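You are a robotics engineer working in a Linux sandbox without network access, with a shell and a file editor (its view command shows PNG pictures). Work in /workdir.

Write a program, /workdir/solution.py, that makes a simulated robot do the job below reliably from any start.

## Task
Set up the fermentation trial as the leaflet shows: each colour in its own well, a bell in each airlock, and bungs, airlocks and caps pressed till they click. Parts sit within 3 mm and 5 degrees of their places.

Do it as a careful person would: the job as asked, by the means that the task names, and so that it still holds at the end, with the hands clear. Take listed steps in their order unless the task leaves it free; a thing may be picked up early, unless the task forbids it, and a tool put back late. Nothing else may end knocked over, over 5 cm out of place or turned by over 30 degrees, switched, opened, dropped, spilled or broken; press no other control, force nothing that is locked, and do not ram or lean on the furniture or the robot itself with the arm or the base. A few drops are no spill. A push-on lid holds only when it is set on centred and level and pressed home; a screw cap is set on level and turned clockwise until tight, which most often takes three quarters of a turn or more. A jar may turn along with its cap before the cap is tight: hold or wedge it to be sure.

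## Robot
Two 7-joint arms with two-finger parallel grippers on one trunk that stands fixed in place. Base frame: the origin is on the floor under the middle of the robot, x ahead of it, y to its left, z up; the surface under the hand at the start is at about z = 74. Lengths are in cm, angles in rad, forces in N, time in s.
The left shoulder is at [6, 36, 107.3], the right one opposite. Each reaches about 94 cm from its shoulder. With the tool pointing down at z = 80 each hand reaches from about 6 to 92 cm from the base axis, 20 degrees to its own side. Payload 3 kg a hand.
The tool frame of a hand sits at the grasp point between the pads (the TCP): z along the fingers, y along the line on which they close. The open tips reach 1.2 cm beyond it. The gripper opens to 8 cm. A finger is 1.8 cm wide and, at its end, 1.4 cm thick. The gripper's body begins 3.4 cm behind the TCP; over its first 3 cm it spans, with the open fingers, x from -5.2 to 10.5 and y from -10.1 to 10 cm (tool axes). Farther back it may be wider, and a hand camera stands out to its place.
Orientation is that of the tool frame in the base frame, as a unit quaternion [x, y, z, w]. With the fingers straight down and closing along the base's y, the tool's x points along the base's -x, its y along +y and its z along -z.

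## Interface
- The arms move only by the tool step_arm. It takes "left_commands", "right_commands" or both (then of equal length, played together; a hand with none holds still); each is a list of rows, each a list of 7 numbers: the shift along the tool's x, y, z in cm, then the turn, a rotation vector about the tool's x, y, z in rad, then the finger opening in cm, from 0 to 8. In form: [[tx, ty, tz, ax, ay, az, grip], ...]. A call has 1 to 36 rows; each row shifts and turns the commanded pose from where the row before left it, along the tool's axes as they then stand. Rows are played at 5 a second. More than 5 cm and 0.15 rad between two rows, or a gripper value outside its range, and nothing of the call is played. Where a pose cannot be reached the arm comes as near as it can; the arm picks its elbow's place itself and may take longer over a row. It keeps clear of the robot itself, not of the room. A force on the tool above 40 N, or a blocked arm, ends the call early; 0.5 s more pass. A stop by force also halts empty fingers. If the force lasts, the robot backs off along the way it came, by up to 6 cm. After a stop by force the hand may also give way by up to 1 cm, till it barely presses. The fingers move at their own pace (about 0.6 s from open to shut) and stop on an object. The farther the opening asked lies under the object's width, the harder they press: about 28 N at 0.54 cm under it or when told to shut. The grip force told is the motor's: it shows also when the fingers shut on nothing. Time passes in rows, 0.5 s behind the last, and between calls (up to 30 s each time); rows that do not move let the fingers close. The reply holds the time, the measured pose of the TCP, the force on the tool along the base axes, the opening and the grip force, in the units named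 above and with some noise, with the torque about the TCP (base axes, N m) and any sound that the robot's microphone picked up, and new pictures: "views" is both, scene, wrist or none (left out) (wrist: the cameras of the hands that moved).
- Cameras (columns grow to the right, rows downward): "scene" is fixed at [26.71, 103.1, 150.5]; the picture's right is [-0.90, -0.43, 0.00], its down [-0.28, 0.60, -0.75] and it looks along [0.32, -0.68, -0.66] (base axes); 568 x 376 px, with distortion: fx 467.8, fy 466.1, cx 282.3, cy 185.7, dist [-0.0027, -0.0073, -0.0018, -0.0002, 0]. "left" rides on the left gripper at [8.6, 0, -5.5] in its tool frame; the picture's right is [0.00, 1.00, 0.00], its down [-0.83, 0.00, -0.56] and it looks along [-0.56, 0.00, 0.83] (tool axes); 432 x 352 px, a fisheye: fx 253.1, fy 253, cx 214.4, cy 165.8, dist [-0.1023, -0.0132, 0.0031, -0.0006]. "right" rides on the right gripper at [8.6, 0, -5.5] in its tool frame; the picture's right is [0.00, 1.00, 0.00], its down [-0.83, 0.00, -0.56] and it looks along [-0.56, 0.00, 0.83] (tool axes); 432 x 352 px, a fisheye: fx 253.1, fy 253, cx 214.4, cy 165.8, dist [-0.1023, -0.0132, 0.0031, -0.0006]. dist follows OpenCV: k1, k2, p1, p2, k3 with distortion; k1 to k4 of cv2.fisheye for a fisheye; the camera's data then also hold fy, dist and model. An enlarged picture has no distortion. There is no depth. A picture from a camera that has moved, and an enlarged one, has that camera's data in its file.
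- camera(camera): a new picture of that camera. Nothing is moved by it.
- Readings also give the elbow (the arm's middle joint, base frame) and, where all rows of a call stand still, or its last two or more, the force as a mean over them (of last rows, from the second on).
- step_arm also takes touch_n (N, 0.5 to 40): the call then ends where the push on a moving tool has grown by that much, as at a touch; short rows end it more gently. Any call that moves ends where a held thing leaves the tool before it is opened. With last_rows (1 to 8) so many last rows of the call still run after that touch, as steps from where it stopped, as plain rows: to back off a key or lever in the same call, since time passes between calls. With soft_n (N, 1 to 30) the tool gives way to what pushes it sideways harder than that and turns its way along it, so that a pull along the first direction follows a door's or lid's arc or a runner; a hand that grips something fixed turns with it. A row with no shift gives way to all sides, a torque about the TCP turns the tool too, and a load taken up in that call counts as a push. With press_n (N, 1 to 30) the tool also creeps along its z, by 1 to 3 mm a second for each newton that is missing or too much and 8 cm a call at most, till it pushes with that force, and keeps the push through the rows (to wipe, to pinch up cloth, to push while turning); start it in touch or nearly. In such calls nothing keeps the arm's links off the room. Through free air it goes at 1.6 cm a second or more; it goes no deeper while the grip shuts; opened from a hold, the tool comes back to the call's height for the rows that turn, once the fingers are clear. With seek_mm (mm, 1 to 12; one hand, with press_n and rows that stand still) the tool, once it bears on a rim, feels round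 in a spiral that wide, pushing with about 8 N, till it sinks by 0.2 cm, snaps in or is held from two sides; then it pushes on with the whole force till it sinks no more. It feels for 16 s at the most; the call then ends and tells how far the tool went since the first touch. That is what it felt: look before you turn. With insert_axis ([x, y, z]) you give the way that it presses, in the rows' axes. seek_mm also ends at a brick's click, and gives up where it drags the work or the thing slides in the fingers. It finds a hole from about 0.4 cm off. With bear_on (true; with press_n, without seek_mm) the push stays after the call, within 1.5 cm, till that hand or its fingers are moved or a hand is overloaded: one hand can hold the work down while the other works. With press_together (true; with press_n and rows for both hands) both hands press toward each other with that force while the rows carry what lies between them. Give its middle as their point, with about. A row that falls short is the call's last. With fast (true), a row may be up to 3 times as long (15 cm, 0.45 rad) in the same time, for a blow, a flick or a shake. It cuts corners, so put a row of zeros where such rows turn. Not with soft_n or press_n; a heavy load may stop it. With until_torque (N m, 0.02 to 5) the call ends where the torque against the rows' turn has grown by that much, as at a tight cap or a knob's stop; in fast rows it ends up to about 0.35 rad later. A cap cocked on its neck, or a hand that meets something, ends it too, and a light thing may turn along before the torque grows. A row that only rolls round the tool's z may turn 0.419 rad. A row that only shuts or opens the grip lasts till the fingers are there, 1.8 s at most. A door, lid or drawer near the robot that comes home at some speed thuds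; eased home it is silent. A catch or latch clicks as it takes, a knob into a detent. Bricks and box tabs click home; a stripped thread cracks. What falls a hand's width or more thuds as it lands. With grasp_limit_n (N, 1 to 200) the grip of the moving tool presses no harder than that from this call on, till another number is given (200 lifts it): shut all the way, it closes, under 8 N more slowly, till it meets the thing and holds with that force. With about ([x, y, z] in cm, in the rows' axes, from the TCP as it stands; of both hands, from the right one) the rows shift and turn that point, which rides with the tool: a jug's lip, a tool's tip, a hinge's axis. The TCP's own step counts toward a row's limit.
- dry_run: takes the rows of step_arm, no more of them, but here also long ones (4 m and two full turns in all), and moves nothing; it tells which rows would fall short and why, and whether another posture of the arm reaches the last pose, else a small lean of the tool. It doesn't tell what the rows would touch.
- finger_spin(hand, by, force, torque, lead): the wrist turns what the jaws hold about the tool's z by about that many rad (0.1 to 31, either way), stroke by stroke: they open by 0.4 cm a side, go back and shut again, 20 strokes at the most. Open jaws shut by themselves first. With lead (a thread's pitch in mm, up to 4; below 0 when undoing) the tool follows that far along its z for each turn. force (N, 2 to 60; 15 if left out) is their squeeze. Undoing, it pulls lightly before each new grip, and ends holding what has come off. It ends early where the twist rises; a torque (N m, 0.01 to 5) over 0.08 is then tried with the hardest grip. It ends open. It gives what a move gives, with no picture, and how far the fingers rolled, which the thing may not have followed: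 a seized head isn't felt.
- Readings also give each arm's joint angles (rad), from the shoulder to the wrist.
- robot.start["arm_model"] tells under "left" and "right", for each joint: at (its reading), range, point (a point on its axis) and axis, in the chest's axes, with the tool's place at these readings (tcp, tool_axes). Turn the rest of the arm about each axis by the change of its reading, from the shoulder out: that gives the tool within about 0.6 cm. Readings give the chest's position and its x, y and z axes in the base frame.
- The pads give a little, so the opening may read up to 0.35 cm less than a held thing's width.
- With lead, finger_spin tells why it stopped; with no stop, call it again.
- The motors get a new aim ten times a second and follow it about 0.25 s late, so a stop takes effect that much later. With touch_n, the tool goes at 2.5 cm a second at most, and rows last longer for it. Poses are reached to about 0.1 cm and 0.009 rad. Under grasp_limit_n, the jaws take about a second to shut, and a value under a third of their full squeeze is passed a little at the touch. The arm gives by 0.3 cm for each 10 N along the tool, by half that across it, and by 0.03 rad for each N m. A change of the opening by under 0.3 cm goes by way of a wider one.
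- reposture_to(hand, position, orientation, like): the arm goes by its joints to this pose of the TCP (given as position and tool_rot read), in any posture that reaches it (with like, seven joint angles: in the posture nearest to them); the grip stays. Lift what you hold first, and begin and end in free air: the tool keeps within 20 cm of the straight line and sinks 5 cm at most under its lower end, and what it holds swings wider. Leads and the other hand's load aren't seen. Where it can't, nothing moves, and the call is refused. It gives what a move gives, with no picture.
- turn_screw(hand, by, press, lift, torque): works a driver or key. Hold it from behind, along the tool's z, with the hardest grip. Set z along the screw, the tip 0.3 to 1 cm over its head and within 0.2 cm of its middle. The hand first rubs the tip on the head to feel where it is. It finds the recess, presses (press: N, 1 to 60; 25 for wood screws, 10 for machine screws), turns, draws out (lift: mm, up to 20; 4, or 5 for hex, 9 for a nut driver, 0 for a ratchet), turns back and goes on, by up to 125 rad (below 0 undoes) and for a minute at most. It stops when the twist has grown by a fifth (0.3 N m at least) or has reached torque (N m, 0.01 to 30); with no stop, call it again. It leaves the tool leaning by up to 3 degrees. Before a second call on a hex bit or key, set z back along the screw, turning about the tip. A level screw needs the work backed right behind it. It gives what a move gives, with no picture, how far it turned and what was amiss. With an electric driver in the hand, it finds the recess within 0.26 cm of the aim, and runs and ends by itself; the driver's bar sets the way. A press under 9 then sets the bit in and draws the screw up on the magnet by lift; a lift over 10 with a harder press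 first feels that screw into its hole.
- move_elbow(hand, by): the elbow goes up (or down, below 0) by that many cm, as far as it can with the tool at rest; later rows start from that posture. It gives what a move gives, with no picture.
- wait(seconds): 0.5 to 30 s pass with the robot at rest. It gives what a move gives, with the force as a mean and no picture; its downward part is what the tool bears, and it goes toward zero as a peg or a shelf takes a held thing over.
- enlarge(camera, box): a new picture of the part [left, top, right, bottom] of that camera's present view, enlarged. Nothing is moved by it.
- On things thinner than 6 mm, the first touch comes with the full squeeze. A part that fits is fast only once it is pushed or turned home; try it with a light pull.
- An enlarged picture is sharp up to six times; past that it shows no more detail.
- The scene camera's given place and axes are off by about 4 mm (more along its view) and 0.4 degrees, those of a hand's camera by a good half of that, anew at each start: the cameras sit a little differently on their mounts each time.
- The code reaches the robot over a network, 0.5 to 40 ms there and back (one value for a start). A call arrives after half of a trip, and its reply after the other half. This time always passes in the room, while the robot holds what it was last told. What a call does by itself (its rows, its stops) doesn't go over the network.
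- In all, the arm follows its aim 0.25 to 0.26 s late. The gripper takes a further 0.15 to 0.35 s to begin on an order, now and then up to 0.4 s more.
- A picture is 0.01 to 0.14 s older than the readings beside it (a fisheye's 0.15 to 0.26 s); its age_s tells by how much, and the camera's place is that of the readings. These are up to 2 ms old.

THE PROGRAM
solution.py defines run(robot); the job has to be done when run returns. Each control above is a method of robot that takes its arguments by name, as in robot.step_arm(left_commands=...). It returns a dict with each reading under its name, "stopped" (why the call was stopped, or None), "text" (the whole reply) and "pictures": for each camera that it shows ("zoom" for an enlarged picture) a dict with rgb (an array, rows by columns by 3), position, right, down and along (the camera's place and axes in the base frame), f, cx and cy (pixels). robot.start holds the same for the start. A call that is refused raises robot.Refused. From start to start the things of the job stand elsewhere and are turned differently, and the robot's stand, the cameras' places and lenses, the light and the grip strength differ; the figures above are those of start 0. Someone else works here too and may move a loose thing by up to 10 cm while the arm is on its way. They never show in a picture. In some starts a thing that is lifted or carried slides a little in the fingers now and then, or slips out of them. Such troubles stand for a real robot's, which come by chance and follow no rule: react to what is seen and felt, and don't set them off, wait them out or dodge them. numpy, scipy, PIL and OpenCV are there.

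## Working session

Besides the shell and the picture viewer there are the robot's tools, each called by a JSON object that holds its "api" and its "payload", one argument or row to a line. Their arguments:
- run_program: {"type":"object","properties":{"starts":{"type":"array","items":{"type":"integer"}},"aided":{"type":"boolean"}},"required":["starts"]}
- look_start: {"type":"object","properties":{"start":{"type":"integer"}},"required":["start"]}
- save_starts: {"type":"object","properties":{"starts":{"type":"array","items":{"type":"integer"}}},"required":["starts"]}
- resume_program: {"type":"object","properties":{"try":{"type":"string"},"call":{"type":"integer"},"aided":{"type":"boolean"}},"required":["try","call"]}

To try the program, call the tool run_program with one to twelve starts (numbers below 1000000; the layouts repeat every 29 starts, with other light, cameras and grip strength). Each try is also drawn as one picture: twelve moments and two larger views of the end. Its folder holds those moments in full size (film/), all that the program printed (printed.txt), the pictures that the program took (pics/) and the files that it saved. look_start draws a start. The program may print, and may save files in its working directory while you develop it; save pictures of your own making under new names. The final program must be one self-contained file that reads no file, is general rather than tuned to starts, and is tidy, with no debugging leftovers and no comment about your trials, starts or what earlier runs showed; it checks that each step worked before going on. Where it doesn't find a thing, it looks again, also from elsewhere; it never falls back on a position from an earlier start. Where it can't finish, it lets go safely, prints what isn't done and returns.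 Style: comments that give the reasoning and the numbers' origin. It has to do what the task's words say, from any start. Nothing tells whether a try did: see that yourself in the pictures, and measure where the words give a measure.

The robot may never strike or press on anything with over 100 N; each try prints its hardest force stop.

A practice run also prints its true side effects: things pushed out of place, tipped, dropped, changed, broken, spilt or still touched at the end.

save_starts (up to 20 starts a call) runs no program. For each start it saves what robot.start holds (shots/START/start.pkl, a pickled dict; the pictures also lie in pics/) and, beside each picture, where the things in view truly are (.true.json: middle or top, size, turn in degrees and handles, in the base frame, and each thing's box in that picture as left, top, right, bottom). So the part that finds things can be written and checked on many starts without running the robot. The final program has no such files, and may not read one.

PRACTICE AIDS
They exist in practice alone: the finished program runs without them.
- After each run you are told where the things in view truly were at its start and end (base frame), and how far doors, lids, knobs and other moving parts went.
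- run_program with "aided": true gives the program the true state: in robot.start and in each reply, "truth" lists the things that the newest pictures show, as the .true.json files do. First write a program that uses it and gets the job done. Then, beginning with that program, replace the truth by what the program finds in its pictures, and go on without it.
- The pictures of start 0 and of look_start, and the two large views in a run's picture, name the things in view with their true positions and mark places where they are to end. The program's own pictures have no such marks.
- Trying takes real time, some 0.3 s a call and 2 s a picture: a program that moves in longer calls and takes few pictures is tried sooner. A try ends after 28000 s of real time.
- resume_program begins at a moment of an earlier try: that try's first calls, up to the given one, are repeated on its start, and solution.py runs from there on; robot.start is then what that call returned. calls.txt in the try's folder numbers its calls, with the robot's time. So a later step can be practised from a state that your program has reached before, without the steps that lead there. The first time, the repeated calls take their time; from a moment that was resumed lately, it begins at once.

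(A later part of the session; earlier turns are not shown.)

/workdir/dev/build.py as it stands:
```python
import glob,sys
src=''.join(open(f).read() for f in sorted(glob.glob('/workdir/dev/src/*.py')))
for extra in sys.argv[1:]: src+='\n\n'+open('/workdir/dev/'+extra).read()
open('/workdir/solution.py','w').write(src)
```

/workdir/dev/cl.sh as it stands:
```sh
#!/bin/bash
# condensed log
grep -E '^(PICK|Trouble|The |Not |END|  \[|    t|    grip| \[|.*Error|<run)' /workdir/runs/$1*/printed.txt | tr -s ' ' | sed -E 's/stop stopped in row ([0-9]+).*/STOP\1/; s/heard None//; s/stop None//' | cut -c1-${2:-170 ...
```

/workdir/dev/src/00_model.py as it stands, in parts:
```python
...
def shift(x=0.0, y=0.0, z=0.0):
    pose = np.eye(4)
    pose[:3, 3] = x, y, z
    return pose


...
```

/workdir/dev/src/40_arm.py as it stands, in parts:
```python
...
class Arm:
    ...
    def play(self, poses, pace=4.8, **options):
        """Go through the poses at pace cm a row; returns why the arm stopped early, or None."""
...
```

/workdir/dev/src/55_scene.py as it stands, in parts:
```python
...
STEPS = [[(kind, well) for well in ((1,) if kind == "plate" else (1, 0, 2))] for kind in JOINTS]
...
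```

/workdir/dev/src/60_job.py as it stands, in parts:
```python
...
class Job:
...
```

{"api": "run_program", "payload": {
  "starts": [9,2],
  "aided": true
}}

```text
start 9: the program ran to its end; ended at 1120 s after 574 calls; force stops 0; side effects: none; picture: runs/020_start9/film.png
truly, at the start (base frame, cm): bottle block middle [70.6, 3.5, 79.9], turned -80.0 degrees; neck plate middle [83.1, 5.7, 76.0], turned -90.0 degrees; red label bottle middle [82.7, 36.9, 79.9], turned 99.0 degrees; airlock bell middle [60.2, -1.2, 75.4], turned -96.0 degrees; green label bottle middle [77.4, 46.4, 79.9], turned 93.0 degrees; airlock bell middle [87.4, -30.1, 75.4], turned 81.0 degrees; blue label bottle middle [54.2, 40.5, 79.9], turned -46.0 degrees; airlock bell middle [88.6, -22.9, 75.4], turned 70.0 degrees; red bung middle [62.7, 29.6, 75.5], turned -132.0 degrees; red airlock middle [84.8, -35.1, 75.6], turned 92.0 degrees; red dust cap middle [52.8, -30.5, 74.7], turned 135.0 degrees; green bung middle [53.7, 20.0, 75.5], turned 127.0 degrees; green airlock middle [69.9, -30.1, 77.7], turned -135.0 degrees; green dust cap middle [70.0, -22.2, 74.7], turned 1.0 degrees; blue bung middle [69.2, 35.7, 75.5], turned 177.0 degrees; blue airlock middle [83.5, -16.2, 77.7], turned -132.0 degrees
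truly, at the end (base frame, cm): bottle block middle [70.5, 3.5, 79.9], turned -80.0 degrees; neck plate middle [70.4, 3.5, 84.2], turned -80.0 degrees; red label bottle middle [69.0, 11.9, 80.7], turned 68.0 degrees; airlock bell middle [70.4, 3.6, 91.1], turned -103.0 degrees; green label bottle middle [70.5, 3.6, 80.7], turned 55.0 degrees; airlock bell middle [72.0, -4.8, 91.0], turned 91.0 degrees; blue label bottle middle [72.1, -4.8, 80.7], turned -89.0 degrees; airlock bell middle [68.9, 11.9, 91.0], turned 93.0 degrees; red bung middle [69.0, 11.9, 86.6], turned -152.0 degrees; red airlock middle [69.0, 11.9, 89.6], turned 32.0 degrees; red dust cap middle [69.0, 11.9, 93.2], turned -137.0 degrees; green bung middle [70.5, 3.6, 86.7], turned 124.0 degrees; green airlock middle [70.5, 3.6, 89.7], turned -112.0 degrees; green dust cap middle [70.5, 3.6, 93.3], turned 5.0 degrees; blue bung middle [72.1, -4.8, 86.6], turned 85.0 degrees; blue airlock middle [72.1, -4.8, 89.6], turned 173.0 degrees
ight cost 1.1 tilt 15 off [0. 0.] final True roll -0.7
  [129] t1091 pick red cap sup 1.00/63 d [0.05 0.08 0.  ] r [-0.001 -0.001 -0.   ] at [ 52.74 -30.46  74.7 ]
    t1095 right {'touch_n': 4.5} left [-0.11  0.1   0.02] F [0.5, 0.1, -0.6] open 5.86 heard None stop None
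    grip 4.03
  [130] t1104 measure_held red cap sup 0.93/54 d [-0.08 -0.04  0.04] r [0.001 0.001 0.   ] at [65.92 12.73 97.76]
  [131] t1104 measure_held red cap sup 0.93/54 d [-0.08 -0.04  0.04] r [0.001 0.001 0.   ] at [65.92 12.73 97.76]
  [132] t1104 seat red airlock sup 0.88/149 d [-0.02  0.02 -0.02] r [ 0.001  0.001 -0.   ] at [68.94 11.88 89.58]
    t1110 right {'touch_n': 20} left [-0.05 -0.09 -2.29] F [-0.4, 0.1, 1.0] open 4.03 heard snap stop stopped in row 16 (right hand): the force on the tool changed by as much as was asked; the commanded pose now 
  [133] t1114 inspect red cap sup 1.00/63 d [-0.04  0.02 -0.02] r [-0.003 -0.004 -0.   ] at [68.88 11.9  93.19]
The trial is set up.



............................................................................................................................................................................................................................................................................................................................................................................................................................................................................................................................................................................................................................................................................................................................................................................................................................................................................................................................................................................................................................................................................................................................................................................................................................................................................................................................................................................................................................................................................................................................................................
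END seated 16 cpu 184

start 2: the program ran to its end; ended at 979 s after 518 calls; force stops 0; side effects: none; picture: runs/020_start2/film.png
truly, at the start (base frame, cm): bottle block middle [59.9, 6.5, 79.9], turned 82.0 degrees; neck plate middle [89.2, 6.0, 76.0], turned -90.0 degrees; red label bottle middle [61.0, 46.4, 79.9], turned 65.0 degrees; airlock bell middle [79.5, -12.6, 75.4], turned 98.0 degrees; green label bottle middle [78.5, 43.5, 79.9], turned 120.0 degrees; airlock bell middle [59.9, -17.8, 75.4], turned 81.0 degrees; blue label bottle middle [88.1, 29.1, 79.9], turned -171.0 degrees; airlock bell middle [50.5, -23.4, 75.4], turned 30.0 degrees; red bung middle [48.1, 22.1, 75.5], turned 22.0 degrees; red airlock middle [77.7, 7.6, 77.7], turned -45.0 degrees; red dust cap middle [65.7, -24.9, 74.7], turned 108.0 degrees; green bung middle [75.6, 20.6, 75.5], turned -62.0 degrees; green airlock middle [52.4, -15.6, 77.7], turned 159.0 degrees; green dust cap middle [78.1, -3.4, 74.7], turned 141.0 degrees; blue bung middle [61.0, 27.6, 75.5], turned 67.0 degrees; blue airlock middle [72.1, -13.4, 77.7], turned 179.0 degrees
truly, at the end (base frame, cm): bottle block middle [59.9, 6.5, 79.9], turned 82.0 degrees; neck plate middle [59.9, 6.6, 84.2], turned 82.0 degrees; red label bottle middle [58.7, -1.8, 80.7], turned 75.0 degrees; airlock bell middle [61.1, 14.9, 91.0], turned 121.0 degrees; green label bottle middle [59.9, 6.5, 80.7], turned 81.0 degrees; airlock bell middle [58.6, -1.7, 91.1], turned 93.0 degrees; blue label bottle middle [61.0, 14.9, 80.7], turned -90.0 degrees; airlock bell middle [60.0, 6.4, 91.0], turned 57.0 degrees; red bung middle [58.7, -1.8, 86.7], turned 9.0 degrees; red airlock middle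 [58.7, -1.8, 89.7], turned -57.0 degrees; red dust cap middle [65.7, -24.9, 74.7], turned 108.0 degrees; green bung middle [59.9, 6.5, 86.6], turned -76.0 degrees; green airlock middle [59.9, 6.5, 89.6], turned 169.0 degrees; green dust cap middle [78.1, -3.4, 74.7], turned 141.0 degrees; blue bung middle [61.0, 14.9, 86.6], turned 59.0 degrees; blue airlock middle [61.0, 14.9, 89.6], turned -159.0 degrees
 something outside); the commanded pose is now t
Trouble t880 Changed the hand touched something on its way down to the green cap
Trying again: the hand touched something on its way down to the green cap.
 [111] LOCATE 3 red cap [ 65.8 -24.9] 0.90 | green cap [78.2 -3.5] 0.80 | blue cap [ 88.3 -40.5] 0.74
PICK t946 green cap at [78.2 -3.5 74.7] right cost 1.0 tilt 10 off [0. 0.] final True roll -3.1
  [113] t968 pick green cap sup 0.97/63 d [-0.09 -0.   -0.01] r [ 0.001 -0.     0.   ] at [78.08 -3.47 74.69]
    t972 right {'touch_n': 4.5} left [-0.84 -0.25 -3.93] F [0.1, -0.4, -0.2] open 5.8 heard None stop stopped in row 2 (right hand): the arm was blocked (forearm on something outside); the commanded pose is now t
Trouble t972 Changed the hand touched something on its way down to the green cap
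Trying again: the hand touched something on its way down to the green cap.
Not in place: the cap of the green well, the cap of the red well, the cap of the blue well.



............................................................................................................................................................................................................................................................................................................................................................................................................................................................................................................................................................................................................................................................................................................................................................................................................................................................................................................................................................................................................................................................................................................................................................................................................................................................................................................................................................................................................................................................................................................................................................
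END seated 13 cpu 135
```

```bash
cd /workdir/dev; ./cl.sh 020_start2 150 | tail -75
```

```text
PICK t479 green airlock at [ 52.3 -15.7 77.7] right cost 0.8 tilt -0 off [0. 0.] final True roll -0.6
 [59] t492 pick green airlock sup 0.93/155 d [-0.01 0.12 -0.1 ] r [ 0.004 -0.003 -0. ] at [ 52.3 -15.58 77.58]
 t496 right {'touch_n': 4.5} left [-0.02 -0.04 0.15] F [-0.1, 0.3, -0.4] open 4.93  
 grip 3.23
 [60] t504 measure_held green airlock sup 0.88/121 d [-0.08 0.08 0.06] r [ 0.007 -0.001 0. ] at [60.01 6.79 95.53]
 [61] t504 measure_held green airlock sup 0.90/122 d [-0.09 0.07 0.07] r [0.006 0. 0. ] at [60.02 6.8 95.51]
 [62] t504 seat green bung sup 1.00/54 d [-0.18 -0.04 -0.02] r [0. 0. 0.] at [59.75 6.56 86.5 ]
 t510 right {'touch_n': 10} left [ 0.04 0.08 -1.2 ] F [0.6, 0.3, 0.5] open 3.23 heard snap STOP20
 [63] t514 inspect green airlock sup 0.87/155 d [ 0.06 -0.02 -0.14] r [ 0.008 -0.005 -0. ] at [59.8 6.54 89.42]
PICK t514 red airlock at [77.7 7.4 77.7] left cost 1.1 tilt -0 off [0. 0.] final True roll -0.4
 [65] t530 pick red airlock sup 0.97/155 d [ 0.17 0.14 -0.06] r [-0.004 -0.002 0. ] at [77.84 7.55 77.61]
 t534 left {'touch_n': 4.5} left [ 0.01 -0.01 -0.05] F [-1.3, -0.5, 0.0] open 4.95  
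 grip 3.27
 [66] t542 measure_held red airlock sup 0.88/146 d [-0.02 0.09 0.01] r [ 0.005 -0.001 -0. ] at [58.76 -2.01 95.61]
 [67] t542 measure_held red airlock sup 0.88/146 d [-0.02 0.09 0.01] r [ 0.005 -0.001 -0. ] at [58.76 -2.01 95.61]
 [68] t542 seat red bung sup 1.00/54 d [0.06 0.07 0.02] r [-0. 0. -0.] at [58.81 -1.81 86.54]
 t548 left {'touch_n': 10} left [-0.11 0.08 -1.25] F [-0.1, -0.9, 1.0] open 3.27 heard snap STOP20
 [69] t552 inspect red airlock sup 0.88/155 d [ 0.01 -0.03 -0.1 ] r [-0.008 -0.002 -0. ] at [58.82 -1.84 89.5 ]
PICK t552 blue airlock at [ 71.9 -13.5 77.7] right cost 0.7 tilt -0 off [0. 0.] final True roll -0.4
 [71] t567 pick blue airlock sup 0.97/157 d [ 0.21 0.1 -0.12] r [ 0.002 -0.004 0. ] at [ 72.08 -13.43 77.55]
 t571 right {'touch_n': 4.5} left [-0.01 -0.06 -0.16] F [0.9, 0.7, 0.4] open 4.99  
 grip 3.18
 [72] t580 measure_held blue airlock sup 0.92/141 d [-0.13 0.08 0.04] r [0.007 0.001 0. ] at [61.17 15.05 95.65]
 [73] t580 measure_held blue airlock sup 0.92/141 d [-0.13 0.08 0.04] r [0.007 0.001 0. ] at [61.17 15.05 95.65]
 [74] t580 seat blue bung sup 1.00/54 d [-0.26 0.04 0. ] r [-0. -0. -0.] at [60.95 14.94 86.5 ]
 t586 right {'touch_n': 10} left [-0.04 -0.12 -1.16] F [0.7, -0.4, 0.6] open 3.18 heard snap STOP20
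 [75] t591 inspect blue airlock sup 0.90/157 d [ 0.01 -0.02 -0.13] r [ 0.009 -0.004 0. ] at [60.96 14.92 89.43]
PICK t591 yellow bell at [ 50.4 -23.5 75.5] left cost 0.2 tilt -0 off [0. 0.] final True roll -0.4
 [77] t609 pick yellow bell sup 1.00/51 d [0.2 0.09 0.01] r [-0. 0.001 -0. ] at [ 50.62 -23.42 75.46]
 t613 left {'touch_n': 4.5} left [-0.03 0.11 0.01] F [-0.3, -0.5, 0.1] open 3.97  
 grip 2.13
 [78] t622 measure_held yellow bell sup 1.00/37 d [ 0.03 0.08 -0.07] r [-0.007 -0.006 -0. ] at [59.85 6.68 98.54]
 [79] t622 measure_held yellow bell sup 1.00/40 d [ 0.06 0.1 -0.07] r [-0.001 -0.018 0. ] at [59.85 6.69 98.54]
 [80] t622 seat green airlock sup 0.88/155 d [ 0.24 -0.12 -0.02] r [-0.001 -0. 0. ] at [59.99 6.43 89.53]
 t626 left {'touch_n': 2.5} left [-0.08 0.03 -0.03] F [-0.9, 0.1, 0.3] open 2.13  
 [81] t630 inspect yellow bell sup 0.49/51 d [ 0.1 -0.04 0.1 ] r [0.001 0.002 0. ] at [60.09 6.39 90.96]
PICK t630 yellow bell at [ 59.8 -17.9 75.4] right cost 0.3 tilt -0 off [0. 0.] final True roll -1.1
 [83] t644 pick yellow bell sup 1.00/51 d [ 0.07 0.18 -0.05] r [ 0.002 -0.001 0. ] at [ 59.83 -17.76 75.4 ]
 t648 right {'touch_n': 4.5} left [ 0.19 0.04 -0.04] F [0.2, 0.4, 0.4] open 4.0  
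 grip 2.15
 [84] t656 measure_held yellow bell sup 1.00/41 d [-0.02 0.11 0.02] r [ 0.003 0.003 -0. ] at [58.63 -1.72 98.57]
 [85] t656 measure_held yellow bell sup 1.00/41 d [-0.03 0.1 0.02] r [ 0.003 0.009 -0. ] at [58.63 -1.71 98.57]
 [86] t656 seat red airlock sup 0.85/155 d [-0.21 -0.02 -0.05] r [0.001 0. 0. ] at [58.6 -1.83 89.55]
 t660 right {'touch_n': 2.5} left [ 0.04 -0.09 0.01] F [-0.5, 0.7, 0.0] open 2.15  
 [87] t664 inspect yellow bell sup 0.43/51 d [ 0.02 0.05 -0.01] r [-0.004 -0. 0. ] at [58.62 -1.78 90.86]
PICK t664 yellow bell at [ 79.4 -12.8 75.4] right cost 0.4 tilt 10 off [0. 0.] final True roll -1.9
 [89] t671 pick yellow bell sup 1.00/51 d [ 0.03 0.11 -0.03] r [0. 0.001 0. ] at [ 79.45 -12.65 75.42]
 t675 right {'touch_n': 4.5} left [-0.04 0.02 0. ] F [-0.8, -1.0, -1.0] open 3.93  
 grip 2.11
 [90] t683 measure_held yellow bell sup 1.00/30 d [-0.04 0.02 0.02] r [0.003 0.005 0.001] at [61. 14.95 98.73]
 [91] t683 measure_held yellow bell sup 1.00/30 d [-0.1 0.02 0.04] r [0.004 0.02 0.001] at [60.98 14.96 98.7 ]
 [92] t683 seat blue airlock sup 0.88/150 d [ 0. -0.12 -0.01] r [0.001 0.001 0. ] at [60.95 14.82 89.55]
 t687 right {'touch_n': 2.5} left [-0.05 -0. 0.04] F [0.1, 0.2, 1.7] open 2.11  
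 [93] t692 inspect yellow bell sup 0.49/51 d [ 0.04 -0. -0.01] r [-0.001 -0.003 -0. ] at [60.98 14.82 90.86]
PICK t692 green cap at [78. -3.7 74.7] right cost 0.6 tilt 10 off [0. 0.] final True roll -3.1
 [95] t700 pick green cap sup 0.97/63 d [ 0.09 0.21 -0. ] r [ 0.001 -0. 0. ] at [78.08 -3.46 74.7 ]
 t703 right {'touch_n': 4.5} left [-0.73 -0.09 -3.47] F [-0.3, 0.5, 0.8] open 5.81 heard pop STOP2
Trouble t703 Changed the hand touched something on its way down to the green cap
 [99] LOCATE 3 red cap [ 65.7 -24.9] 0.89 | green cap [78.2 -3.5] 0.79 | blue cap [ 88.3 -40.5] 0.75
PICK t768 green cap at [78.2 -3.5 74.7] right cost 1.0 tilt 10 off [0. 0.] final True roll -3.1
 [101] t789 pick green cap sup 0.97/63 d [-0.09 0.02 0. ] r [ 0.001 0. -0. ] at [78.08 -3.47 74.7 ]
 t792 right {'touch_n': 4.5} left [-0.61 -0.17 -4.03] F [0.5, 0.0, 0.1] open 5.79  STOP2
Trouble t792 Changed the hand touched something on its way down to the green cap
 [105] LOCATE 3 red cap [ 65.6 -25. ] 0.87 | green cap [78. -3.5] 0.83 | blue cap [ 88.1 -40.6] 0.74
PICK t855 green cap at [78. -3.5 74.7] right cost 1.0 tilt 10 off [0. 0.] final True roll -3.1
 [107] t877 pick green cap sup 0.97/63 d [0.07 0.06 0.01] r [ 0.001 0. -0. ] at [78.1 -3.49 74.71]
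 t880 right {'touch_n': 4.5} left [-0.79 -0.31 -3.27] F [0.3, 1.3, -0.3] open 5.79  STOP2
Trouble t880 Changed the hand touched something on its way down to the green cap
 [111] LOCATE 3 red cap [ 65.8 -24.9] 0.90 | green cap [78.2 -3.5] 0.80 | blue cap [ 88.3 -40.5] 0.74
PICK t946 green cap at [78.2 -3.5 74.7] right cost 1.0 tilt 10 off [0. 0.] final True roll -3.1
 [113] t968 pick green cap sup 0.97/63 d [-0.09 -0. -0.01] r [ 0.001 -0. 0. ] at [78.08 -3.47 74.69]
 t972 right {'touch_n': 4.5} left [-0.84 -0.25 -3.93] F [0.1, -0.4, -0.2] open 5.8  STOP2
Trouble t972 Changed the hand touched something on its way down to the green cap
Not in place: the cap of the green well, the cap of the red well, the cap of the blue well.
END seated 13 cpu 135
```

View /workdir/runs/020_start2/film.png

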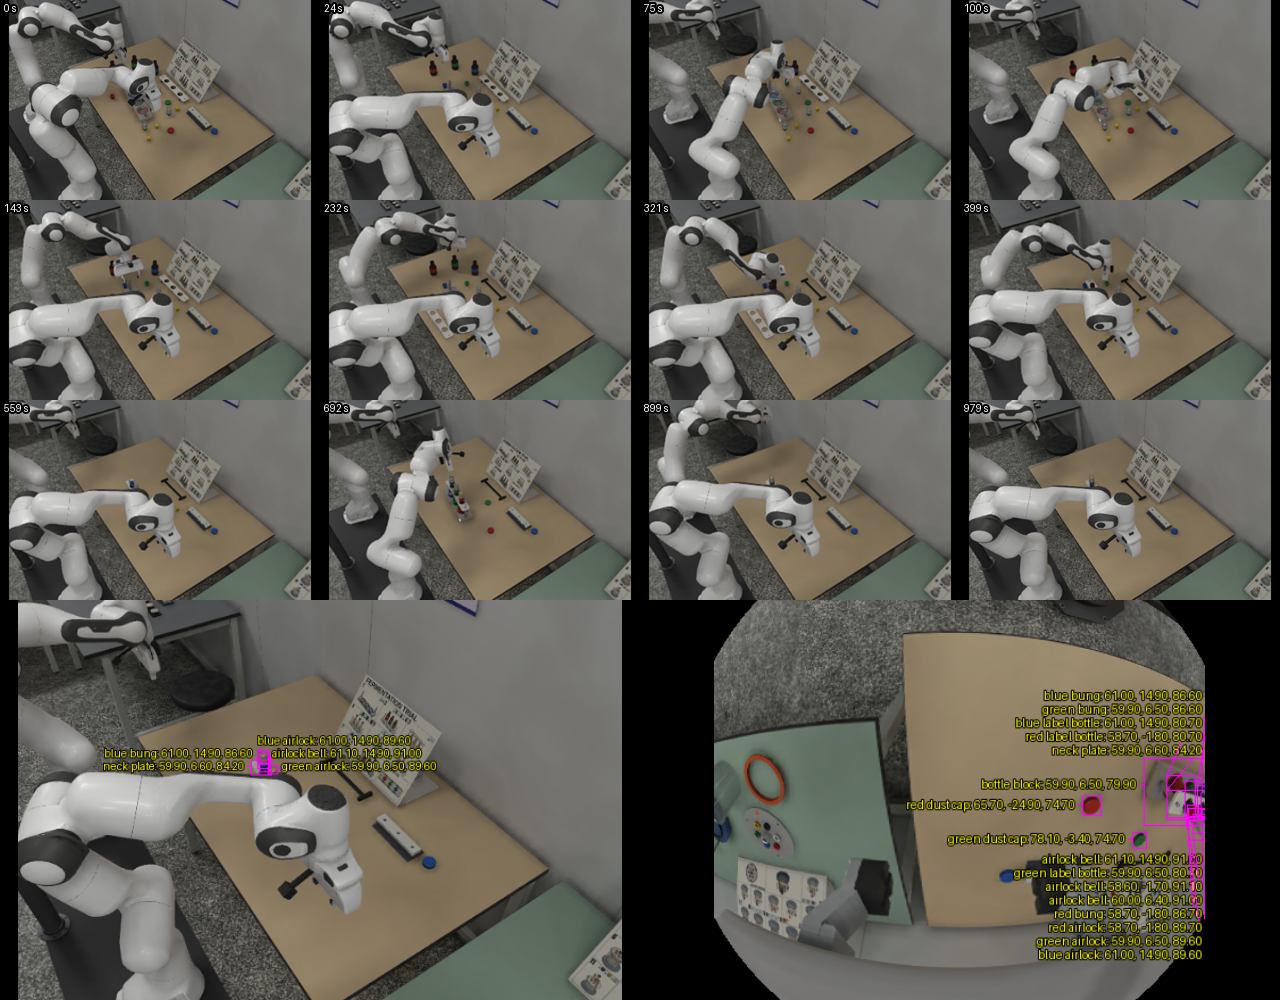

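```bash
cd /workdir/runs; ls -la --time-style=full-iso 020_start9 020_start2 | head -40; ls 020_start9/pics | wc -l; ls -la --time-style=full-iso 020_start9/pics | sed -n '4,6p;$p'; ls -la --time-style=full-iso 020_start2/pics | sed -n '4,6p;$p';  grep -n -i "blocked" 020_start2/calls.txt | head; sed -n 1,8p 020_start2/calls.txt | cut -c1-300; nproc
```

```text
020_start2:
total 9760
drwxr-xr-x  4 agent agent    4096 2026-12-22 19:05:00.563642861 +0000 .
drwxr-xr-x 32 agent agent    4096 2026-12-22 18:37:58.407715710 +0000 ..
-rw-r--r--  1 agent agent   10131 1970-01-01 00:00:00.000000000 +0000 calls.txt
drwxr-xr-x  2 agent agent    4096 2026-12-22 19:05:00.463642865 +0000 film
-rw-r--r--  1 agent agent 1423008 1970-01-01 00:00:00.000000000 +0000 film.png
-rw-r--r--  1 agent agent 8416622 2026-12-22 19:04:10.363645115 +0000 log.pkl
drwxr-xr-x  2 agent agent   12288 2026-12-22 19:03:56.552051436 +0000 pics
-rw-r--r--  1 agent agent   18438 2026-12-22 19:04:10.363645115 +0000 printed.txt
-rw-r--r--  1 agent agent   90672 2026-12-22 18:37:53.867715914 +0000 solution.py

020_start9:
total 10328
drwxr-xr-x  4 agent agent    4096 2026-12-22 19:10:34.023627886 +0000 .
drwxr-xr-x 32 agent agent    4096 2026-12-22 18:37:58.407715710 +0000 ..
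-rw-r--r--  1 agent agent   11390 1970-01-01 00:00:00.000000000 +0000 calls.txt
drwxr-xr-x  2 agent agent    4096 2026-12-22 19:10:33.927627890 +0000 film
-rw-r--r--  1 agent agent 1428060 1970-01-01 00:00:00.000000000 +0000 film.png
-rw-r--r--  1 agent agent 8988533 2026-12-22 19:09:31.139630710 +0000 log.pkl
drwxr-xr-x  2 agent agent   12288 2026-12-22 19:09:25.458911098 +0000 pics
-rw-r--r--  1 agent agent   23116 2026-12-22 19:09:31.139630710 +0000 printed.txt
-rw-r--r--  1 agent agent   90672 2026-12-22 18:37:58.418079833 +0000 solution.py
294
-rw-r--r-- 1 agent agent    273 1970-01-01 00:00:00.000000000 +0000 000_left.json
-rw-r--r-- 1 agent agent 182317 1970-01-01 00:00:00.000000000 +0000 000_left.png
-rw-r--r-- 1 agent agent    272 1970-01-01 00:00:00.000000000 +0000 000_right.json
-rw-r--r-- 1 agent agent 201038 1970-01-01 00:00:00.000000000 +0000 622_zoom.png
-rw-r--r-- 1 agent agent    272 1970-01-01 00:00:00.000000000 +0000 000_left.json
-rw-r--r-- 1 agent agent 180105 1970-01-01 00:00:00.000000000 +0000 000_left.png
-rw-r--r-- 1 agent agent    273 1970-01-01 00:00:00.000000000 +0000 000_right.json
-rw-r--r-- 1 agent agent 187214 1970-01-01 00:00:00.000000000 +0000 564_zoom.png
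1 3.3 s step_arm
2 6.6 s step_arm
3 8.2 s wait
4 8.2 s camera
5 10.5 s step_arm
6 12.0 s wait
7 12.0 s camera
8 14.1 s step_arm
2
```

```bash
cd /workdir/dev; ./cl.sh 020_start9 130 | grep -v measure_held | awk '/PICK|Trouble|LOCATE|seek|press_n|26|pop|inspect/' | head -90
```

```text
 [10] LOCATE 16 plate [83.2 5.5] 0.00 | red cap [ 52.7 -30.6] 0.87 | red bung [62.8 29.4] 0.85 | green cap [ 69.8 -22.2] 0.81 | gr
PICK t150 plate at [83.2 5.5 76. ] left cost 2.7 tilt 15 off [4.25 0.12] final False roll -2.7
PICK t204 yellow bell at [ 87.3 -30.2 75.4] right cost 3.1 tilt 25 off [0. 0.] final True roll 1.8
PICK t276 green bottle at [77.5 46.3 79.9] left cost 0.5 tilt -0 off [0. 0.] final True roll -0.3
 [25] t328 seat block sup 1.00/126 d [0.15 0.11 0. ] r [ 0. -0. -0.001] at [70.73 3.48 79.91]
 [26] t339 inspect green bottle sup 0.72/104 d [0.04 0.01 0.01] r [-0.007 -0.004 -0. ] at [70.77 3.49 80.7 ]
PICK t339 blue bottle at [54.3 40.4 79.9] left cost 1.0 tilt -5 off [0. 0.] final True roll -0.4
 [32] t372 inspect blue bottle sup 0.68/103 d [ 0.05 0.02 -0.06] r [-0.008 -0.002 0. ] at [72.34 -4.9 80.65]
PICK t372 red bottle at [82.8 36.8 79.9] left cost 0.7 tilt -0 off [0. 0.] final True roll -0.4
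 [38] t403 inspect red bottle sup 0.61/102 d [ 0.05 -0.01 -0.21] r [0.001 0.011 0. ] at [69.3 11.8 80.5]
PICK t403 plate at [46. -4. 74.4] left cost 1.0 tilt -0 off [0. 0.] final True roll -0.3
 t426 left {'touch_n': 7} left [-0.04 0.08 -2.54] F [-0.3, 0.3, -2.4] open 5.45  STOP12
 t445 left {'press_n': 8, 'seek_mm': 4} left [0.29 0.12 1.9 ] F [12.5, -7.1, 5.0] open 5.47  
 [44] t450 inspect plate sup 0.97/129 d [-0.24 0.01 -0.02] r [0.001 0.001 0. ] at [70.54 3.43 84.22]
PICK t450 green bung at [53.7 19.9 75.6] left cost 0.5 tilt 5 off [0. 0.] final True roll -0.6
 [50] t481 inspect green bung sup 1.00/54 d [-0.08 0.04 0.05] r [-0.001 -0. -0. ] at [70.62 3.48 86.56]
PICK t481 blue bung at [69.2 35.6 75.6] left cost 0.9 tilt 5 off [0. 0.] final True roll 0.0
Trouble t497 Changed the fingers shut to 0.04 cm on the blue bung
 [56] LOCATE 10 red cap [ 52.7 -30.6] 0.86 | red bung [62.9 29.7] 0.86 | green cap [ 70.1 -22.1] 0.81 | blue airlock [ 83.6 -16.2]
PICK t558 blue bung at [68.9 29.4 75.6] left cost 9.9 tilt -50 off [-0.85 0. ] final True roll 1.1
 t623 left {'press_n': 10, 'seek_mm': 4} left [ 0.36 -0.04 0.39] F [0.9, -0.9, 8.1] open 3.12  
 t626 left {'touch_n': 26} left [-0.27 0.05 -2.81] F [1.1, 0.9, 0.2] open 3.11 heard snap STOP13
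 [62] t630 inspect blue bung sup 1.00/54 d [-0.2 -0.04 0.09] r [ 0.002 -0.001 -0. ] at [72.19 -4.85 86.55]
PICK t630 red bung at [62.9 29.7 75.6] left cost 0.4 tilt -0 off [0. 0.] final True roll 1.4
 [68] t659 inspect red bung sup 1.00/54 d [ 0.07 0.02 -0. ] r [-0. -0.001 0. ] at [69.14 11.82 86.52]
PICK t659 green airlock at [ 70.1 -30.2 77.7] right cost 0.7 tilt -0 off [0. 0.] final True roll -0.4
Trouble t675 Changed something unknown lies near [ 91. -36.]
 [73] LOCATE 9 red cap [ 52.7 -30.5] 0.87 | green cap [ 69.9 -22.2] 0.81 | blue cap [50.9 11.3] 0.77 | green airlock [ 69.9 -30.2]
PICK t733 green airlock at [ 69.9 -30.2 77.7] right cost 0.7 tilt -0 off [0. 0.] final True roll 0.6
 t770 right {'touch_n': 10} left [-0.1 -0.01 -1.18] F [0.4, 0.0, 0.6] open 3.15 heard snap, pop STOP21
 t774 right {'touch_n': 26} left [-0.02 -0.02 -2.98] F [-0.4, -1.0, 1.2] open 3.15  STOP13
 t776 right {'touch_n': 26} left [ 0. -0.01 -3.07] F [0.7, 0.7, 3.8] open 3.15  STOP12
 [79] t781 inspect green airlock sup 0.90/155 d [ 0.06 -0. -0.04] r [-0.003 -0.009 -0. ] at [70.52 3.61 89.53]
 t801 left {'touch_n': 26} left [-0.04 0.08 -2.1 ] F [-0.6, 0.7, 2.1] open 1.17  STOP25
 [80] t806 inspect green airlock sup 0.89/155 d [ 0.22 -0.13 -0.03] r [-0.009 -0.006 0. ] at [70.68 3.48 89.54]
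PICK t806 blue airlock at [ 83.2 -16.2 77.7] right cost 1.6 tilt 10 off [0. 0.] final True roll -3.1
 grip 3.26
 [86] t842 inspect blue airlock sup 0.87/155 d [-0.11 -0.01 -0.08] r [0.006 0.006 0. ] at [71.89 -4.74 89.46]
PICK t842 red airlock at [ 84.5 -35.2 75.7] right cost 3.3 tilt 105 off [0.45 0. ] final False roll -3.2
PICK t887 red airlock at [46. -8. 75.7] left cost 4.2 tilt -45 off [0. 0.] final True roll -0.4
 [97] t927 inspect red airlock sup 0.81/157 d [ 0.03 -0.12 -0.08] r [-0.006 -0.005 -0. ] at [69.16 11.68 89.53]
PICK t927 yellow bell at [60. -1.3 75.4] right cost 0.4 tilt -0 off [0. 0.] final True roll 0.4
 [103] t962 inspect yellow bell sup 0.37/51 d [-0.05 0.01 0. ] r [-0.001 0.004 -0. ] at [70.42 3.64 90.86]
PICK t962 yellow bell at [42. 27.7 75.4] right cost 0.2 tilt -0 off [0. 0.] final True roll 0.5
 [109] t990 inspect yellow bell sup 0.39/51 d [ 0. -0.03 0.02] r [0.001 0.002 0. ] at [71.97 -4.82 90.86]
PICK t990 yellow bell at [ 88.2 -23. 75.4] right cost 1.8 tilt 20 off [0. 0.] final True roll -3.0
 [115] t1023 inspect yellow bell sup 0.59/51 d [-0.06 0.06 -0.07] r [-0. -0.004 -0. ] at [68.89 11.93 90.86]
PICK t1023 green cap at [ 69.9 -22.2 74.7] right cost 1.0 tilt 5 off [0. 0.] final True roll -3.1
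 [121] t1054 inspect green cap sup 1.00/63 d [-0.03 0. 0.17] r [ 0.005 -0.006 -0. ] at [70.42 3.61 93.31]
PICK t1054 blue cap at [50.9 11.3 74.7] right cost 0.3 tilt -0 off [0. 0.] final True roll -3.0
 [126] t1074 seat blue airlock sup 0.88/157 d [-0.04 0.02 -0.01] r [-0. 0.001 -0. ] at [71.93 -4.77 89.51]
 [127] t1084 inspect blue cap sup 1.00/63 d [0.06 0.05 0.02] r [ 0. -0.005 0. ] at [71.99 -4.73 93.16]
PICK t1084 red cap at [ 52.7 -30.5 74.7] right cost 1.1 tilt 15 off [0. 0.] final True roll -0.7
 [133] t1114 inspect red cap sup 1.00/63 d [-0.04 0.02 -0.02] r [-0.003 -0.004 -0. ] at [68.88 11.9 93.19]
```

```bash
cd /workdir/dev; head -c 700 ../shots/2/pics/000_scene.true.json; echo; grep -n "heard [sp]" ../runs/020_start9/printed.txt | cut -c1-120 | tail -12
cat > x_pop.py <<'E'
def _raw(s,tag):
    r=s.reply; print('>>',tag,'z',round(s.tool[2,3],2),'xy',s.tool[:2,3].round(2),'F',r[s.name+'_contact_force'],'T',r[s.name+'_wrist_torque'],'heard',r.get('heard'),'|',[l for l in r['text'].split('\n') if 'heard' in l or 'sound' in l])
def _truth(s):
    r=s.robot.camera(camera='scene'); print('   truth',[(t['name'],t.get('middle')) for t in r['truth'] if 'green' in t['name']])
_lg=Job.let_go
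def _letgo(arm):
    k=arm.held.kind
    if k in('bung','airlock'):
        _raw(arm,'seated '+k); _truth(arm); home=arm.tool.copy()
        # pull in small steps
        for i in range(12):
            arm.play([shift(z=0.15)@arm.command]); _raw(arm,'pull')
            if arm.reply.get('heard'): break
        _truth(arm)
        arm.play([shift(z=-2)@home],pace=0.15,touch_n=10); _raw(arm,'press again 10')
        arm.play([shift(z=-3)@home],pace=0.15,touch_n=26); _raw(arm,'press again 26'); _truth(arm)
    if k=='airlock':
        for i in range(10):
            arm.play([shift(x=0.15)@arm.command]); _raw(arm,'side')
            if arm.reply.get('heard'): break
        _truth(arm)
        arm.play([home]); _raw(arm,'back')
        arm.play([shift(z=-3)@home],pace=0.15,touch_n=26); _raw(arm,'press again 26'); _truth(arm)
        for i in range(12):
            arm.play([shift(z=0.15)@arm.command]); _raw(arm,'pull')
            if arm.reply.get('heard'): break
        _truth(arm)
        arm.play([shift(z=-3)@home],pace=0.15,touch_n=26); _raw(arm,'press again 26'); _truth(arm)
    _lg(arm)
Job.let_go=staticmethod(_letgo)
STEPS[:]=[[('bottle',1)],[('bung',1)],[('airlock',1)]]
Job.make_room=lambda s:False
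Job.finish=lambda s:None
E
python build.py x_log.py x_pop.py
```

```text
{"time_s": 0.0, "things": [{"name": "bottle block", "centre": [59.9, 6.5, 79.9], "size": [32.0, 8.8, 11.8], "yaw": 82.0, "tilt": 0, "foot_top_z": [74.0, 85.8], "box": [216, 168, 271, 230]}, {"name": "neck plate", "centre": [89.2, 6.0, 76.0], "size": [31.4, 5.5, 0.8], "yaw": -90.0, "tilt": 0, "foot_top_z": [75.6, 76.4], "box": [282, 141, 338, 191]}, {"name": "red label bottle", "centre": [61.0, 46.4, 79.9], "size": [5.6, 5.6, 11.8], "yaw": 65.0, "tilt": 0, "foot_top_z": [74.0, 85.8], "box": [188, 113, 201, 126]}, {"name": "airlock bell", "centre": [79.5, -12.6, 75.4], "size": [2.2, 2.2, 2.9], "yaw": 98.0, "tilt": 0, "foot_top_z": [74.0, 76.9], "box": [314, 200, 320, 210]}, {"name": "green lab
63:    t477 left {'touch_n': 10} left [-0.09  0.05 -1.39] F [0.0, -0.5, 0.4] open 3.18 heard snap stop stopped in row 15
80:    t626 left {'touch_n': 26} left [-0.27  0.05 -2.81] F [1.1, 0.9, 0.2] open 3.11 heard snap stop stopped in row 13 
89:    t655 left {'touch_n': 10} left [-0.11 -0.04 -1.34] F [-1.0, -0.2, -0.7] open 3.18 heard snap stop stopped in row 
102:    t770 right {'touch_n': 10} left [-0.1  -0.01 -1.18] F [0.4, 0.0, 0.6] open 3.15 heard snap, pop stop stopped in 
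115:    t838 right {'touch_n': 10} left [-0.13 -0.07 -1.27] F [-0.1, -0.3, 0.1] open 3.23 heard snap stop stopped in row
131:    t923 left {'touch_n': 10} left [-0.02  0.03 -1.33] F [-0.9, 1.0, 0.7] open 3.2 heard snap stop stopped in row 19
167:    t1051 right {'touch_n': 20} left [-0.11 -0.02 -2.4 ] F [0.6, 1.7, 2.6] open 3.99 heard snap stop stopped in row 
176:    t1080 right {'touch_n': 20} left [-0.08  0.03 -2.35] F [-0.4, -0.6, 0.3] open 3.94 heard snap stop stopped in ro
185:    t1110 right {'touch_n': 20} left [-0.05 -0.09 -2.29] F [-0.4, 0.1, 1.0] open 4.03 heard snap stop stopped in row
```

{"api": "run_program", "payload": {
  "starts": [0],
  "aided": true
}}

```text
start 0: the program ran to its end; ended at 343 s after 211 calls; force stops 0; side effects: none; picture: runs/021_start0/film.png
truly, at the start (base frame, cm): bottle block middle [65.5, 20.0, 79.9], turned -90.0 degrees; neck plate middle [78.8, 17.5, 76.0], turned -85.0 degrees; red label bottle middle [67.5, 74.1, 79.9], turned 67.0 degrees; airlock bell middle [57.1, -22.3, 75.4], turned 53.0 degrees; green label bottle middle [58.1, 48.4, 79.9], turned 6.0 degrees; airlock bell middle [39.0, -6.1, 75.4], turned -107.0 degrees; blue label bottle middle [78.4, 63.4, 79.9], turned 150.0 degrees; airlock bell middle [44.1, -5.9, 75.4], turned 52.0 degrees; red bung middle [55.2, 27.2, 75.5], turned -74.0 degrees; red airlock middle [51.0, 17.3, 77.7], turned -98.0 degrees; red dust cap middle [42.8, 10.2, 74.7], turned -25.0 degrees; green bung middle [66.5, 39.5, 75.5], turned 10.0 degrees; green airlock middle [66.2, -0.1, 77.7], turned 27.0 degrees; green dust cap middle [68.8, -29.5, 74.7], turned -119.0 degrees; blue bung middle [70.7, 45.7, 75.5], turned 27.0 degrees; blue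 airlock middle [71.7, -2.7, 77.7], turned 0.0 degrees
truly, at the end (base frame, cm): bottle block middle [65.5, 20.0, 79.9], turned -90.0 degrees; neck plate middle [78.8, 17.5, 76.0], turned -85.0 degrees; red label bottle middle [67.5, 74.1, 79.9], turned 67.0 degrees; airlock bell middle [57.1, -22.3, 75.4], turned 53.0 degrees; green label bottle middle [65.6, 20.0, 80.7], turned -24.0 degrees; airlock bell middle [39.0, -6.1, 75.4], turned -107.0 degrees; blue label bottle middle [78.4, 63.4, 79.9], turned 150.0 degrees; airlock bell middle [44.1, -5.9, 75.4], turned 52.0 degrees; red bung middle [55.2, 27.2, 75.5], turned -74.0 degrees; red airlock middle [51.0, 17.3, 77.7], turned -98.0 degrees; red dust cap middle [42.8, 10.2, 74.7], turned -25.0 degrees; green bung middle [65.6, 20.0, 86.7], turned -5.0 degrees; green airlock middle [65.6, 20.0, 89.7], turned 49.0 degrees; green dust cap middle [68.8, -29.5, 74.7], turned -119.0 degrees; blue bung middle [70.7, 45.7, 75.5], turned 27.0 degrees; blue airlock middle [71.7, -2.7, 77.7], turned 0.0 degrees
uth [('green label bottle', None), ('green bung', None), ('green airlock', None), ('green dust cap', None)]
    t323 left {'touch_n': 26} left [-0.38  0.06 -2.95] F [-1.5, 0.8, 4.1] open 3.2 heard None stop stopped in row 23 (left hand): the force on the tool changed by as much as was asked; the commanded pose now l
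>> press again 26 z 91.89 xy [65.93 20.05] F [-1.5, 0.8, 4.1] T [-0.04, 0.06, -0.02] heard None | []
   truth [('green label bottle', None), ('green bung', None), ('green airlock', None), ('green dust cap', None)]
  [28] t327 inspect green airlock sup 0.90/153 d [ 0.08 -0.05  0.04] r [-0.007 -0.009  0.   ] at [65.67 20.02 89.59]
    t338 left {'touch_n': 26} left [-0.22  0.05 -2.12] F [0.6, 0.4, 3.9] open 1.21 heard None stop stopped in row 24 (left hand): the force on the tool changed by as much as was asked; the commanded pose now l
  [29] t342 inspect green airlock sup 0.89/155 d [ 0.11 -0.04  0.05] r [-0.006 -0.01  -0.   ] at [65.7  20.02 89.6 ]



............................................................................................................................................................................................................................................................................................................................................................................................................................................................................................................................................................................................................................................................................................................................................................................................................................................................................................................................................................................................................................................................................................................................................................................................................................................................................................................................................................................................................................................................................................................................................................
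END seated 3 cpu 40
```

```bash
cd /workdir/runs; grep -E '^(>>|   truth|PICK|Trouble|Traceback|.*Error)' 021*/printed.txt | cut -c1-220
```

```text
PICK t160 green bottle at [58.2 48.4 79.9] left cost 0.5 tilt -0 off [0. 0.] final True roll 1.5
PICK t208 green bung at [66.6 39.4 75.6] left cost 2.5 tilt -25 off [0. 0.] final True roll -2.2
>> seated bung z 88.17 xy [65.58 20.07] F [-0.7, 0.0, 0.0] T [-0.01, 0.0, 0.03] heard snap | ['heard: snap']
   truth [('green label bottle', None), ('green bung', None), ('green airlock', None), ('green dust cap', None)]
>> pull z 88.23 xy [65.56 20.13] F [0.1, 0.3, -0.9] T [-0.05, 0.03, 0.01] heard None | []
>> pull z 88.4 xy [65.59 20.12] F [0.1, -0.6, -1.4] T [-0.01, 0.02, -0.02] heard None | []
>> pull z 88.61 xy [65.64 20.13] F [-1.3, 0.0, -1.6] T [-0.09, 0.1, 0.01] heard None | []
>> pull z 88.81 xy [65.63 20.13] F [-1.1, -1.0, -1.3] T [-0.01, 0.02, 0.0] heard None | []
>> pull z 88.85 xy [65.61 20.14] F [-0.9, 0.5, -1.4] T [-0.02, 0.03, 0.03] heard None | []
>> pull z 89.05 xy [65.61 20.1 ] F [-0.1, 0.0, -2.3] T [-0.01, 0.0, 0.01] heard None | []
>> pull z 89.22 xy [65.62 20.  ] F [-1.2, 0.1, -1.3] T [-0.04, 0.01, 0.0] heard None | []
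>> pull z 89.37 xy [65.64 20.02] F [-0.2, 0.2, -0.9] T [0.02, 0.03, 0.0] heard None | []
>> pull z 89.56 xy [65.59 20.1 ] F [0.0, 0.0, -0.7] T [-0.01, 0.0, 0.0] heard None | []
>> pull z 89.71 xy [65.58 20.04] F [-0.3, 0.5, -0.8] T [-0.02, 0.0, -0.02] heard None | []
>> pull z 89.87 xy [65.64 20.1 ] F [0.0, 0.5, -1.4] T [0.0, -0.01, -0.02] heard None | []
>> pull z 90.02 xy [65.64 20.13] F [-0.3, -0.5, -1.8] T [0.02, -0.02, 0.0] heard None | []
   truth [('green label bottle', None), ('green bung', None), ('green airlock', None), ('green dust cap', None)]
>> press again 10 z 88.19 xy [65.58 20.11] F [-0.7, 0.2, -0.2] T [0.04, 0.03, -0.01] heard None | []
>> press again 26 z 87.87 xy [65.66 20.12] F [0.1, -0.6, 0.3] T [-0.06, -0.06, 0.01] heard None | []
   truth [('green label bottle', None), ('green bung', None), ('green airlock', None), ('green dust cap', None)]
PICK t255 green airlock at [66.2 -0.2 77.7] left cost 1.7 tilt 10 off [0. 0.] final True roll -0.2
>> seated airlock z 91.94 xy [65.55 20.11] F [0.4, 0.5, 0.2] T [0.04, -0.01, 0.01] heard snap | ['heard: snap']
   truth [('green label bottle', None), ('green bung', None), ('green airlock', None), ('green dust cap', None)]
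>> pull z 91.99 xy [65.42 20.14] F [0.9, -0.5, -1.9] T [-0.04, -0.11, 0.02] heard None | []
>> pull z 92.23 xy [65.44 20.16] F [0.9, -0.7, -2.2] T [-0.05, -0.05, 0.0] heard None | []
>> pull z 92.39 xy [65.43 20.16] F [1.5, -1.3, -1.2] T [0.01, -0.07, 0.0] heard None | []
>> pull z 92.43 xy [65.44 20.16] F [0.1, 0.2, -1.2] T [0.0, 0.0, 0.0] heard None | []
>> pull z 92.67 xy [65.54 20.17] F [0.1, -0.1, -2.2] T [-0.02, -0.03, -0.02] heard None | []
>> pull z 92.8 xy [65.47 20.15] F [-1.0, -0.2, -1.2] T [-0.02, -0.05, 0.03] heard None | []
>> pull z 92.95 xy [65.48 20.16] F [0.1, -0.5, -1.6] T [0.0, -0.03, 0.01] heard None | []
>> pull z 93.11 xy [65.48 20.15] F [0.2, 0.0, -1.1] T [-0.01, -0.03, 0.03] heard None | []
>> pull z 93.27 xy [65.49 20.15] F [0.2, 0.6, -1.9] T [-0.01, -0.05, -0.01] heard None | []
>> pull z 93.43 xy [65.41 20.1 ] F [1.1, 0.2, -0.9] T [-0.09, -0.11, 0.03] heard None | []
>> pull z 93.57 xy [65.44 20.06] F [0.3, -0.9, -2.0] T [-0.09, -0.11, 0.0] heard None | []
>> pull z 93.72 xy [65.42 20.07] F [-0.5, 0.3, -1.7] T [-0.04, -0.08, 0.01] heard None | []
   truth [('green label bottle', None), ('green bung', None), ('green airlock', None), ('green dust cap', None)]
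>> press again 10 z 91.91 xy [65.59 20.04] F [-0.3, 0.3, -1.0] T [-0.03, -0.03, 0.02] heard None | []
>> press again 26 z 91.99 xy [65.61 20.1 ] F [-0.3, -1.2, 2.0] T [-0.04, 0.01, 0.02] heard pop | ['heard: pop']
   truth [('green label bottle', None), ('green bung', None), ('green airlock', None), ('green dust cap', None)]
>> side z 92.0 xy [65.61 20.09] F [0.0, -0.2, 0.5] T [-0.02, 0.0, 0.03] heard None | []
>> side z 92.04 xy [65.83 20.09] F [-1.8, -0.3, 3.0] T [-0.06, 0.1, 0.0] heard None | []
>> side z 92.05 xy [65.95 20.07] F [-0.3, 0.5, 4.8] T [0.0, 0.08, 0.03] heard None | []
>> side z 92.05 xy [66.06 20.02] F [-1.1, 0.1, 3.2] T [-0.01, 0.08, -0.03] heard None | []
>> side z 92.08 xy [66.24 20.05] F [-1.1, 0.4, 4.5] T [0.02, 0.1, -0.01] heard None | []
>> side z 92.12 xy [66.42 19.98] F [-1.9, 0.4, 5.5] T [0.03, 0.16, 0.0] heard None | []
>> side z 92.13 xy [66.62 19.97] F [-2.2, -0.3, 4.5] T [0.0, 0.2, -0.01] heard None | []
>> side z 92.14 xy [66.72 19.95] F [-2.2, -0.4, 4.4] T [0.02, 0.22, 0.03] heard None | []
>> side z 92.17 xy [66.82 19.98] F [-1.8, -1.1, 5.4] T [-0.02, 0.18, -0.03] heard None | []
>> side z 92.18 xy [67.02 19.95] F [-1.8, 0.2, 6.6] T [-0.07, 0.22, -0.02] heard None | []
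   truth [('green label bottle', None), ('green bung', None), ('green airlock', None), ('green dust cap', None)]
>> back z 91.94 xy [65.71 20.  ] F [0.7, -0.9, 2.7] T [-0.05, -0.06, -0.02] heard None | []
>> press again 26 z 91.95 xy [65.94 20.07] F [-0.7, -0.2, 2.5] T [-0.03, 0.04, 0.03] heard None | []
   truth [('green label bottle', None), ('green bung', None), ('green airlock', None), ('green dust cap', None)]
>> pull z 91.99 xy [65.92 20.07] F [-1.0, -0.6, -0.7] T [-0.01, 0.03, 0.01] heard None | []
>> pull z 92.2 xy [65.91 20.04] F [0.0, 0.9, -0.8] T [0.01, 0.0, -0.02] heard None | []
>> pull z 92.3 xy [65.91 20.05] F [-0.9, 0.0, -0.6] T [-0.01, 0.02, -0.02] heard None | []
>> pull z 92.5 xy [65.99 20.11] F [-0.8, -0.4, -0.8] T [-0.04, 0.05, 0.0] heard None | []
>> pull z 92.57 xy [65.96 20.1 ] F [-0.5, -0.7, -1.1] T [0.01, 0.0, -0.01] heard None | []
>> pull z 92.77 xy [65.88 20.07] F [-0.6, 0.2, -1.0] T [-0.01, 0.03, -0.02] heard None | []
>> pull z 92.89 xy [65.87 20.02] F [0.0, 0.1, 0.5] T [-0.03, 0.02, 0.01] heard None | []
>> pull z 93.05 xy [65.93 20.1 ] F [0.7, -0.3, -0.4] T [0.01, 0.02, -0.05] heard None | []
>> pull z 93.17 xy [65.97 20.  ] F [-0.2, -0.6, 0.2] T [0.01, 0.04, 0.03] heard None | []
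>> pull z 93.28 xy [65.94 20.03] F [0.0, 0.0, 0.2] T [-0.03, 0.01, -0.02] heard None | []
>> pull z 93.49 xy [65.96 20.03] F [0.7, 0.2, -1.5] T [-0.02, 0.01, 0.0] heard None | []
>> pull z 93.71 xy [65.93 20.03] F [-0.2, 0.5, 0.0] T [-0.01, -0.04, -0.02] heard None | []
   truth [('green label bottle', None), ('green bung', None), ('green airlock', None), ('green dust cap', None)]
>> press again 26 z 91.89 xy [65.93 20.05] F [-1.5, 0.8, 4.1] T [-0.04, 0.06, -0.02] heard None | []
   truth [('green label bottle', None), ('green bung', None), ('green airlock', None), ('green dust cap', None)]
```

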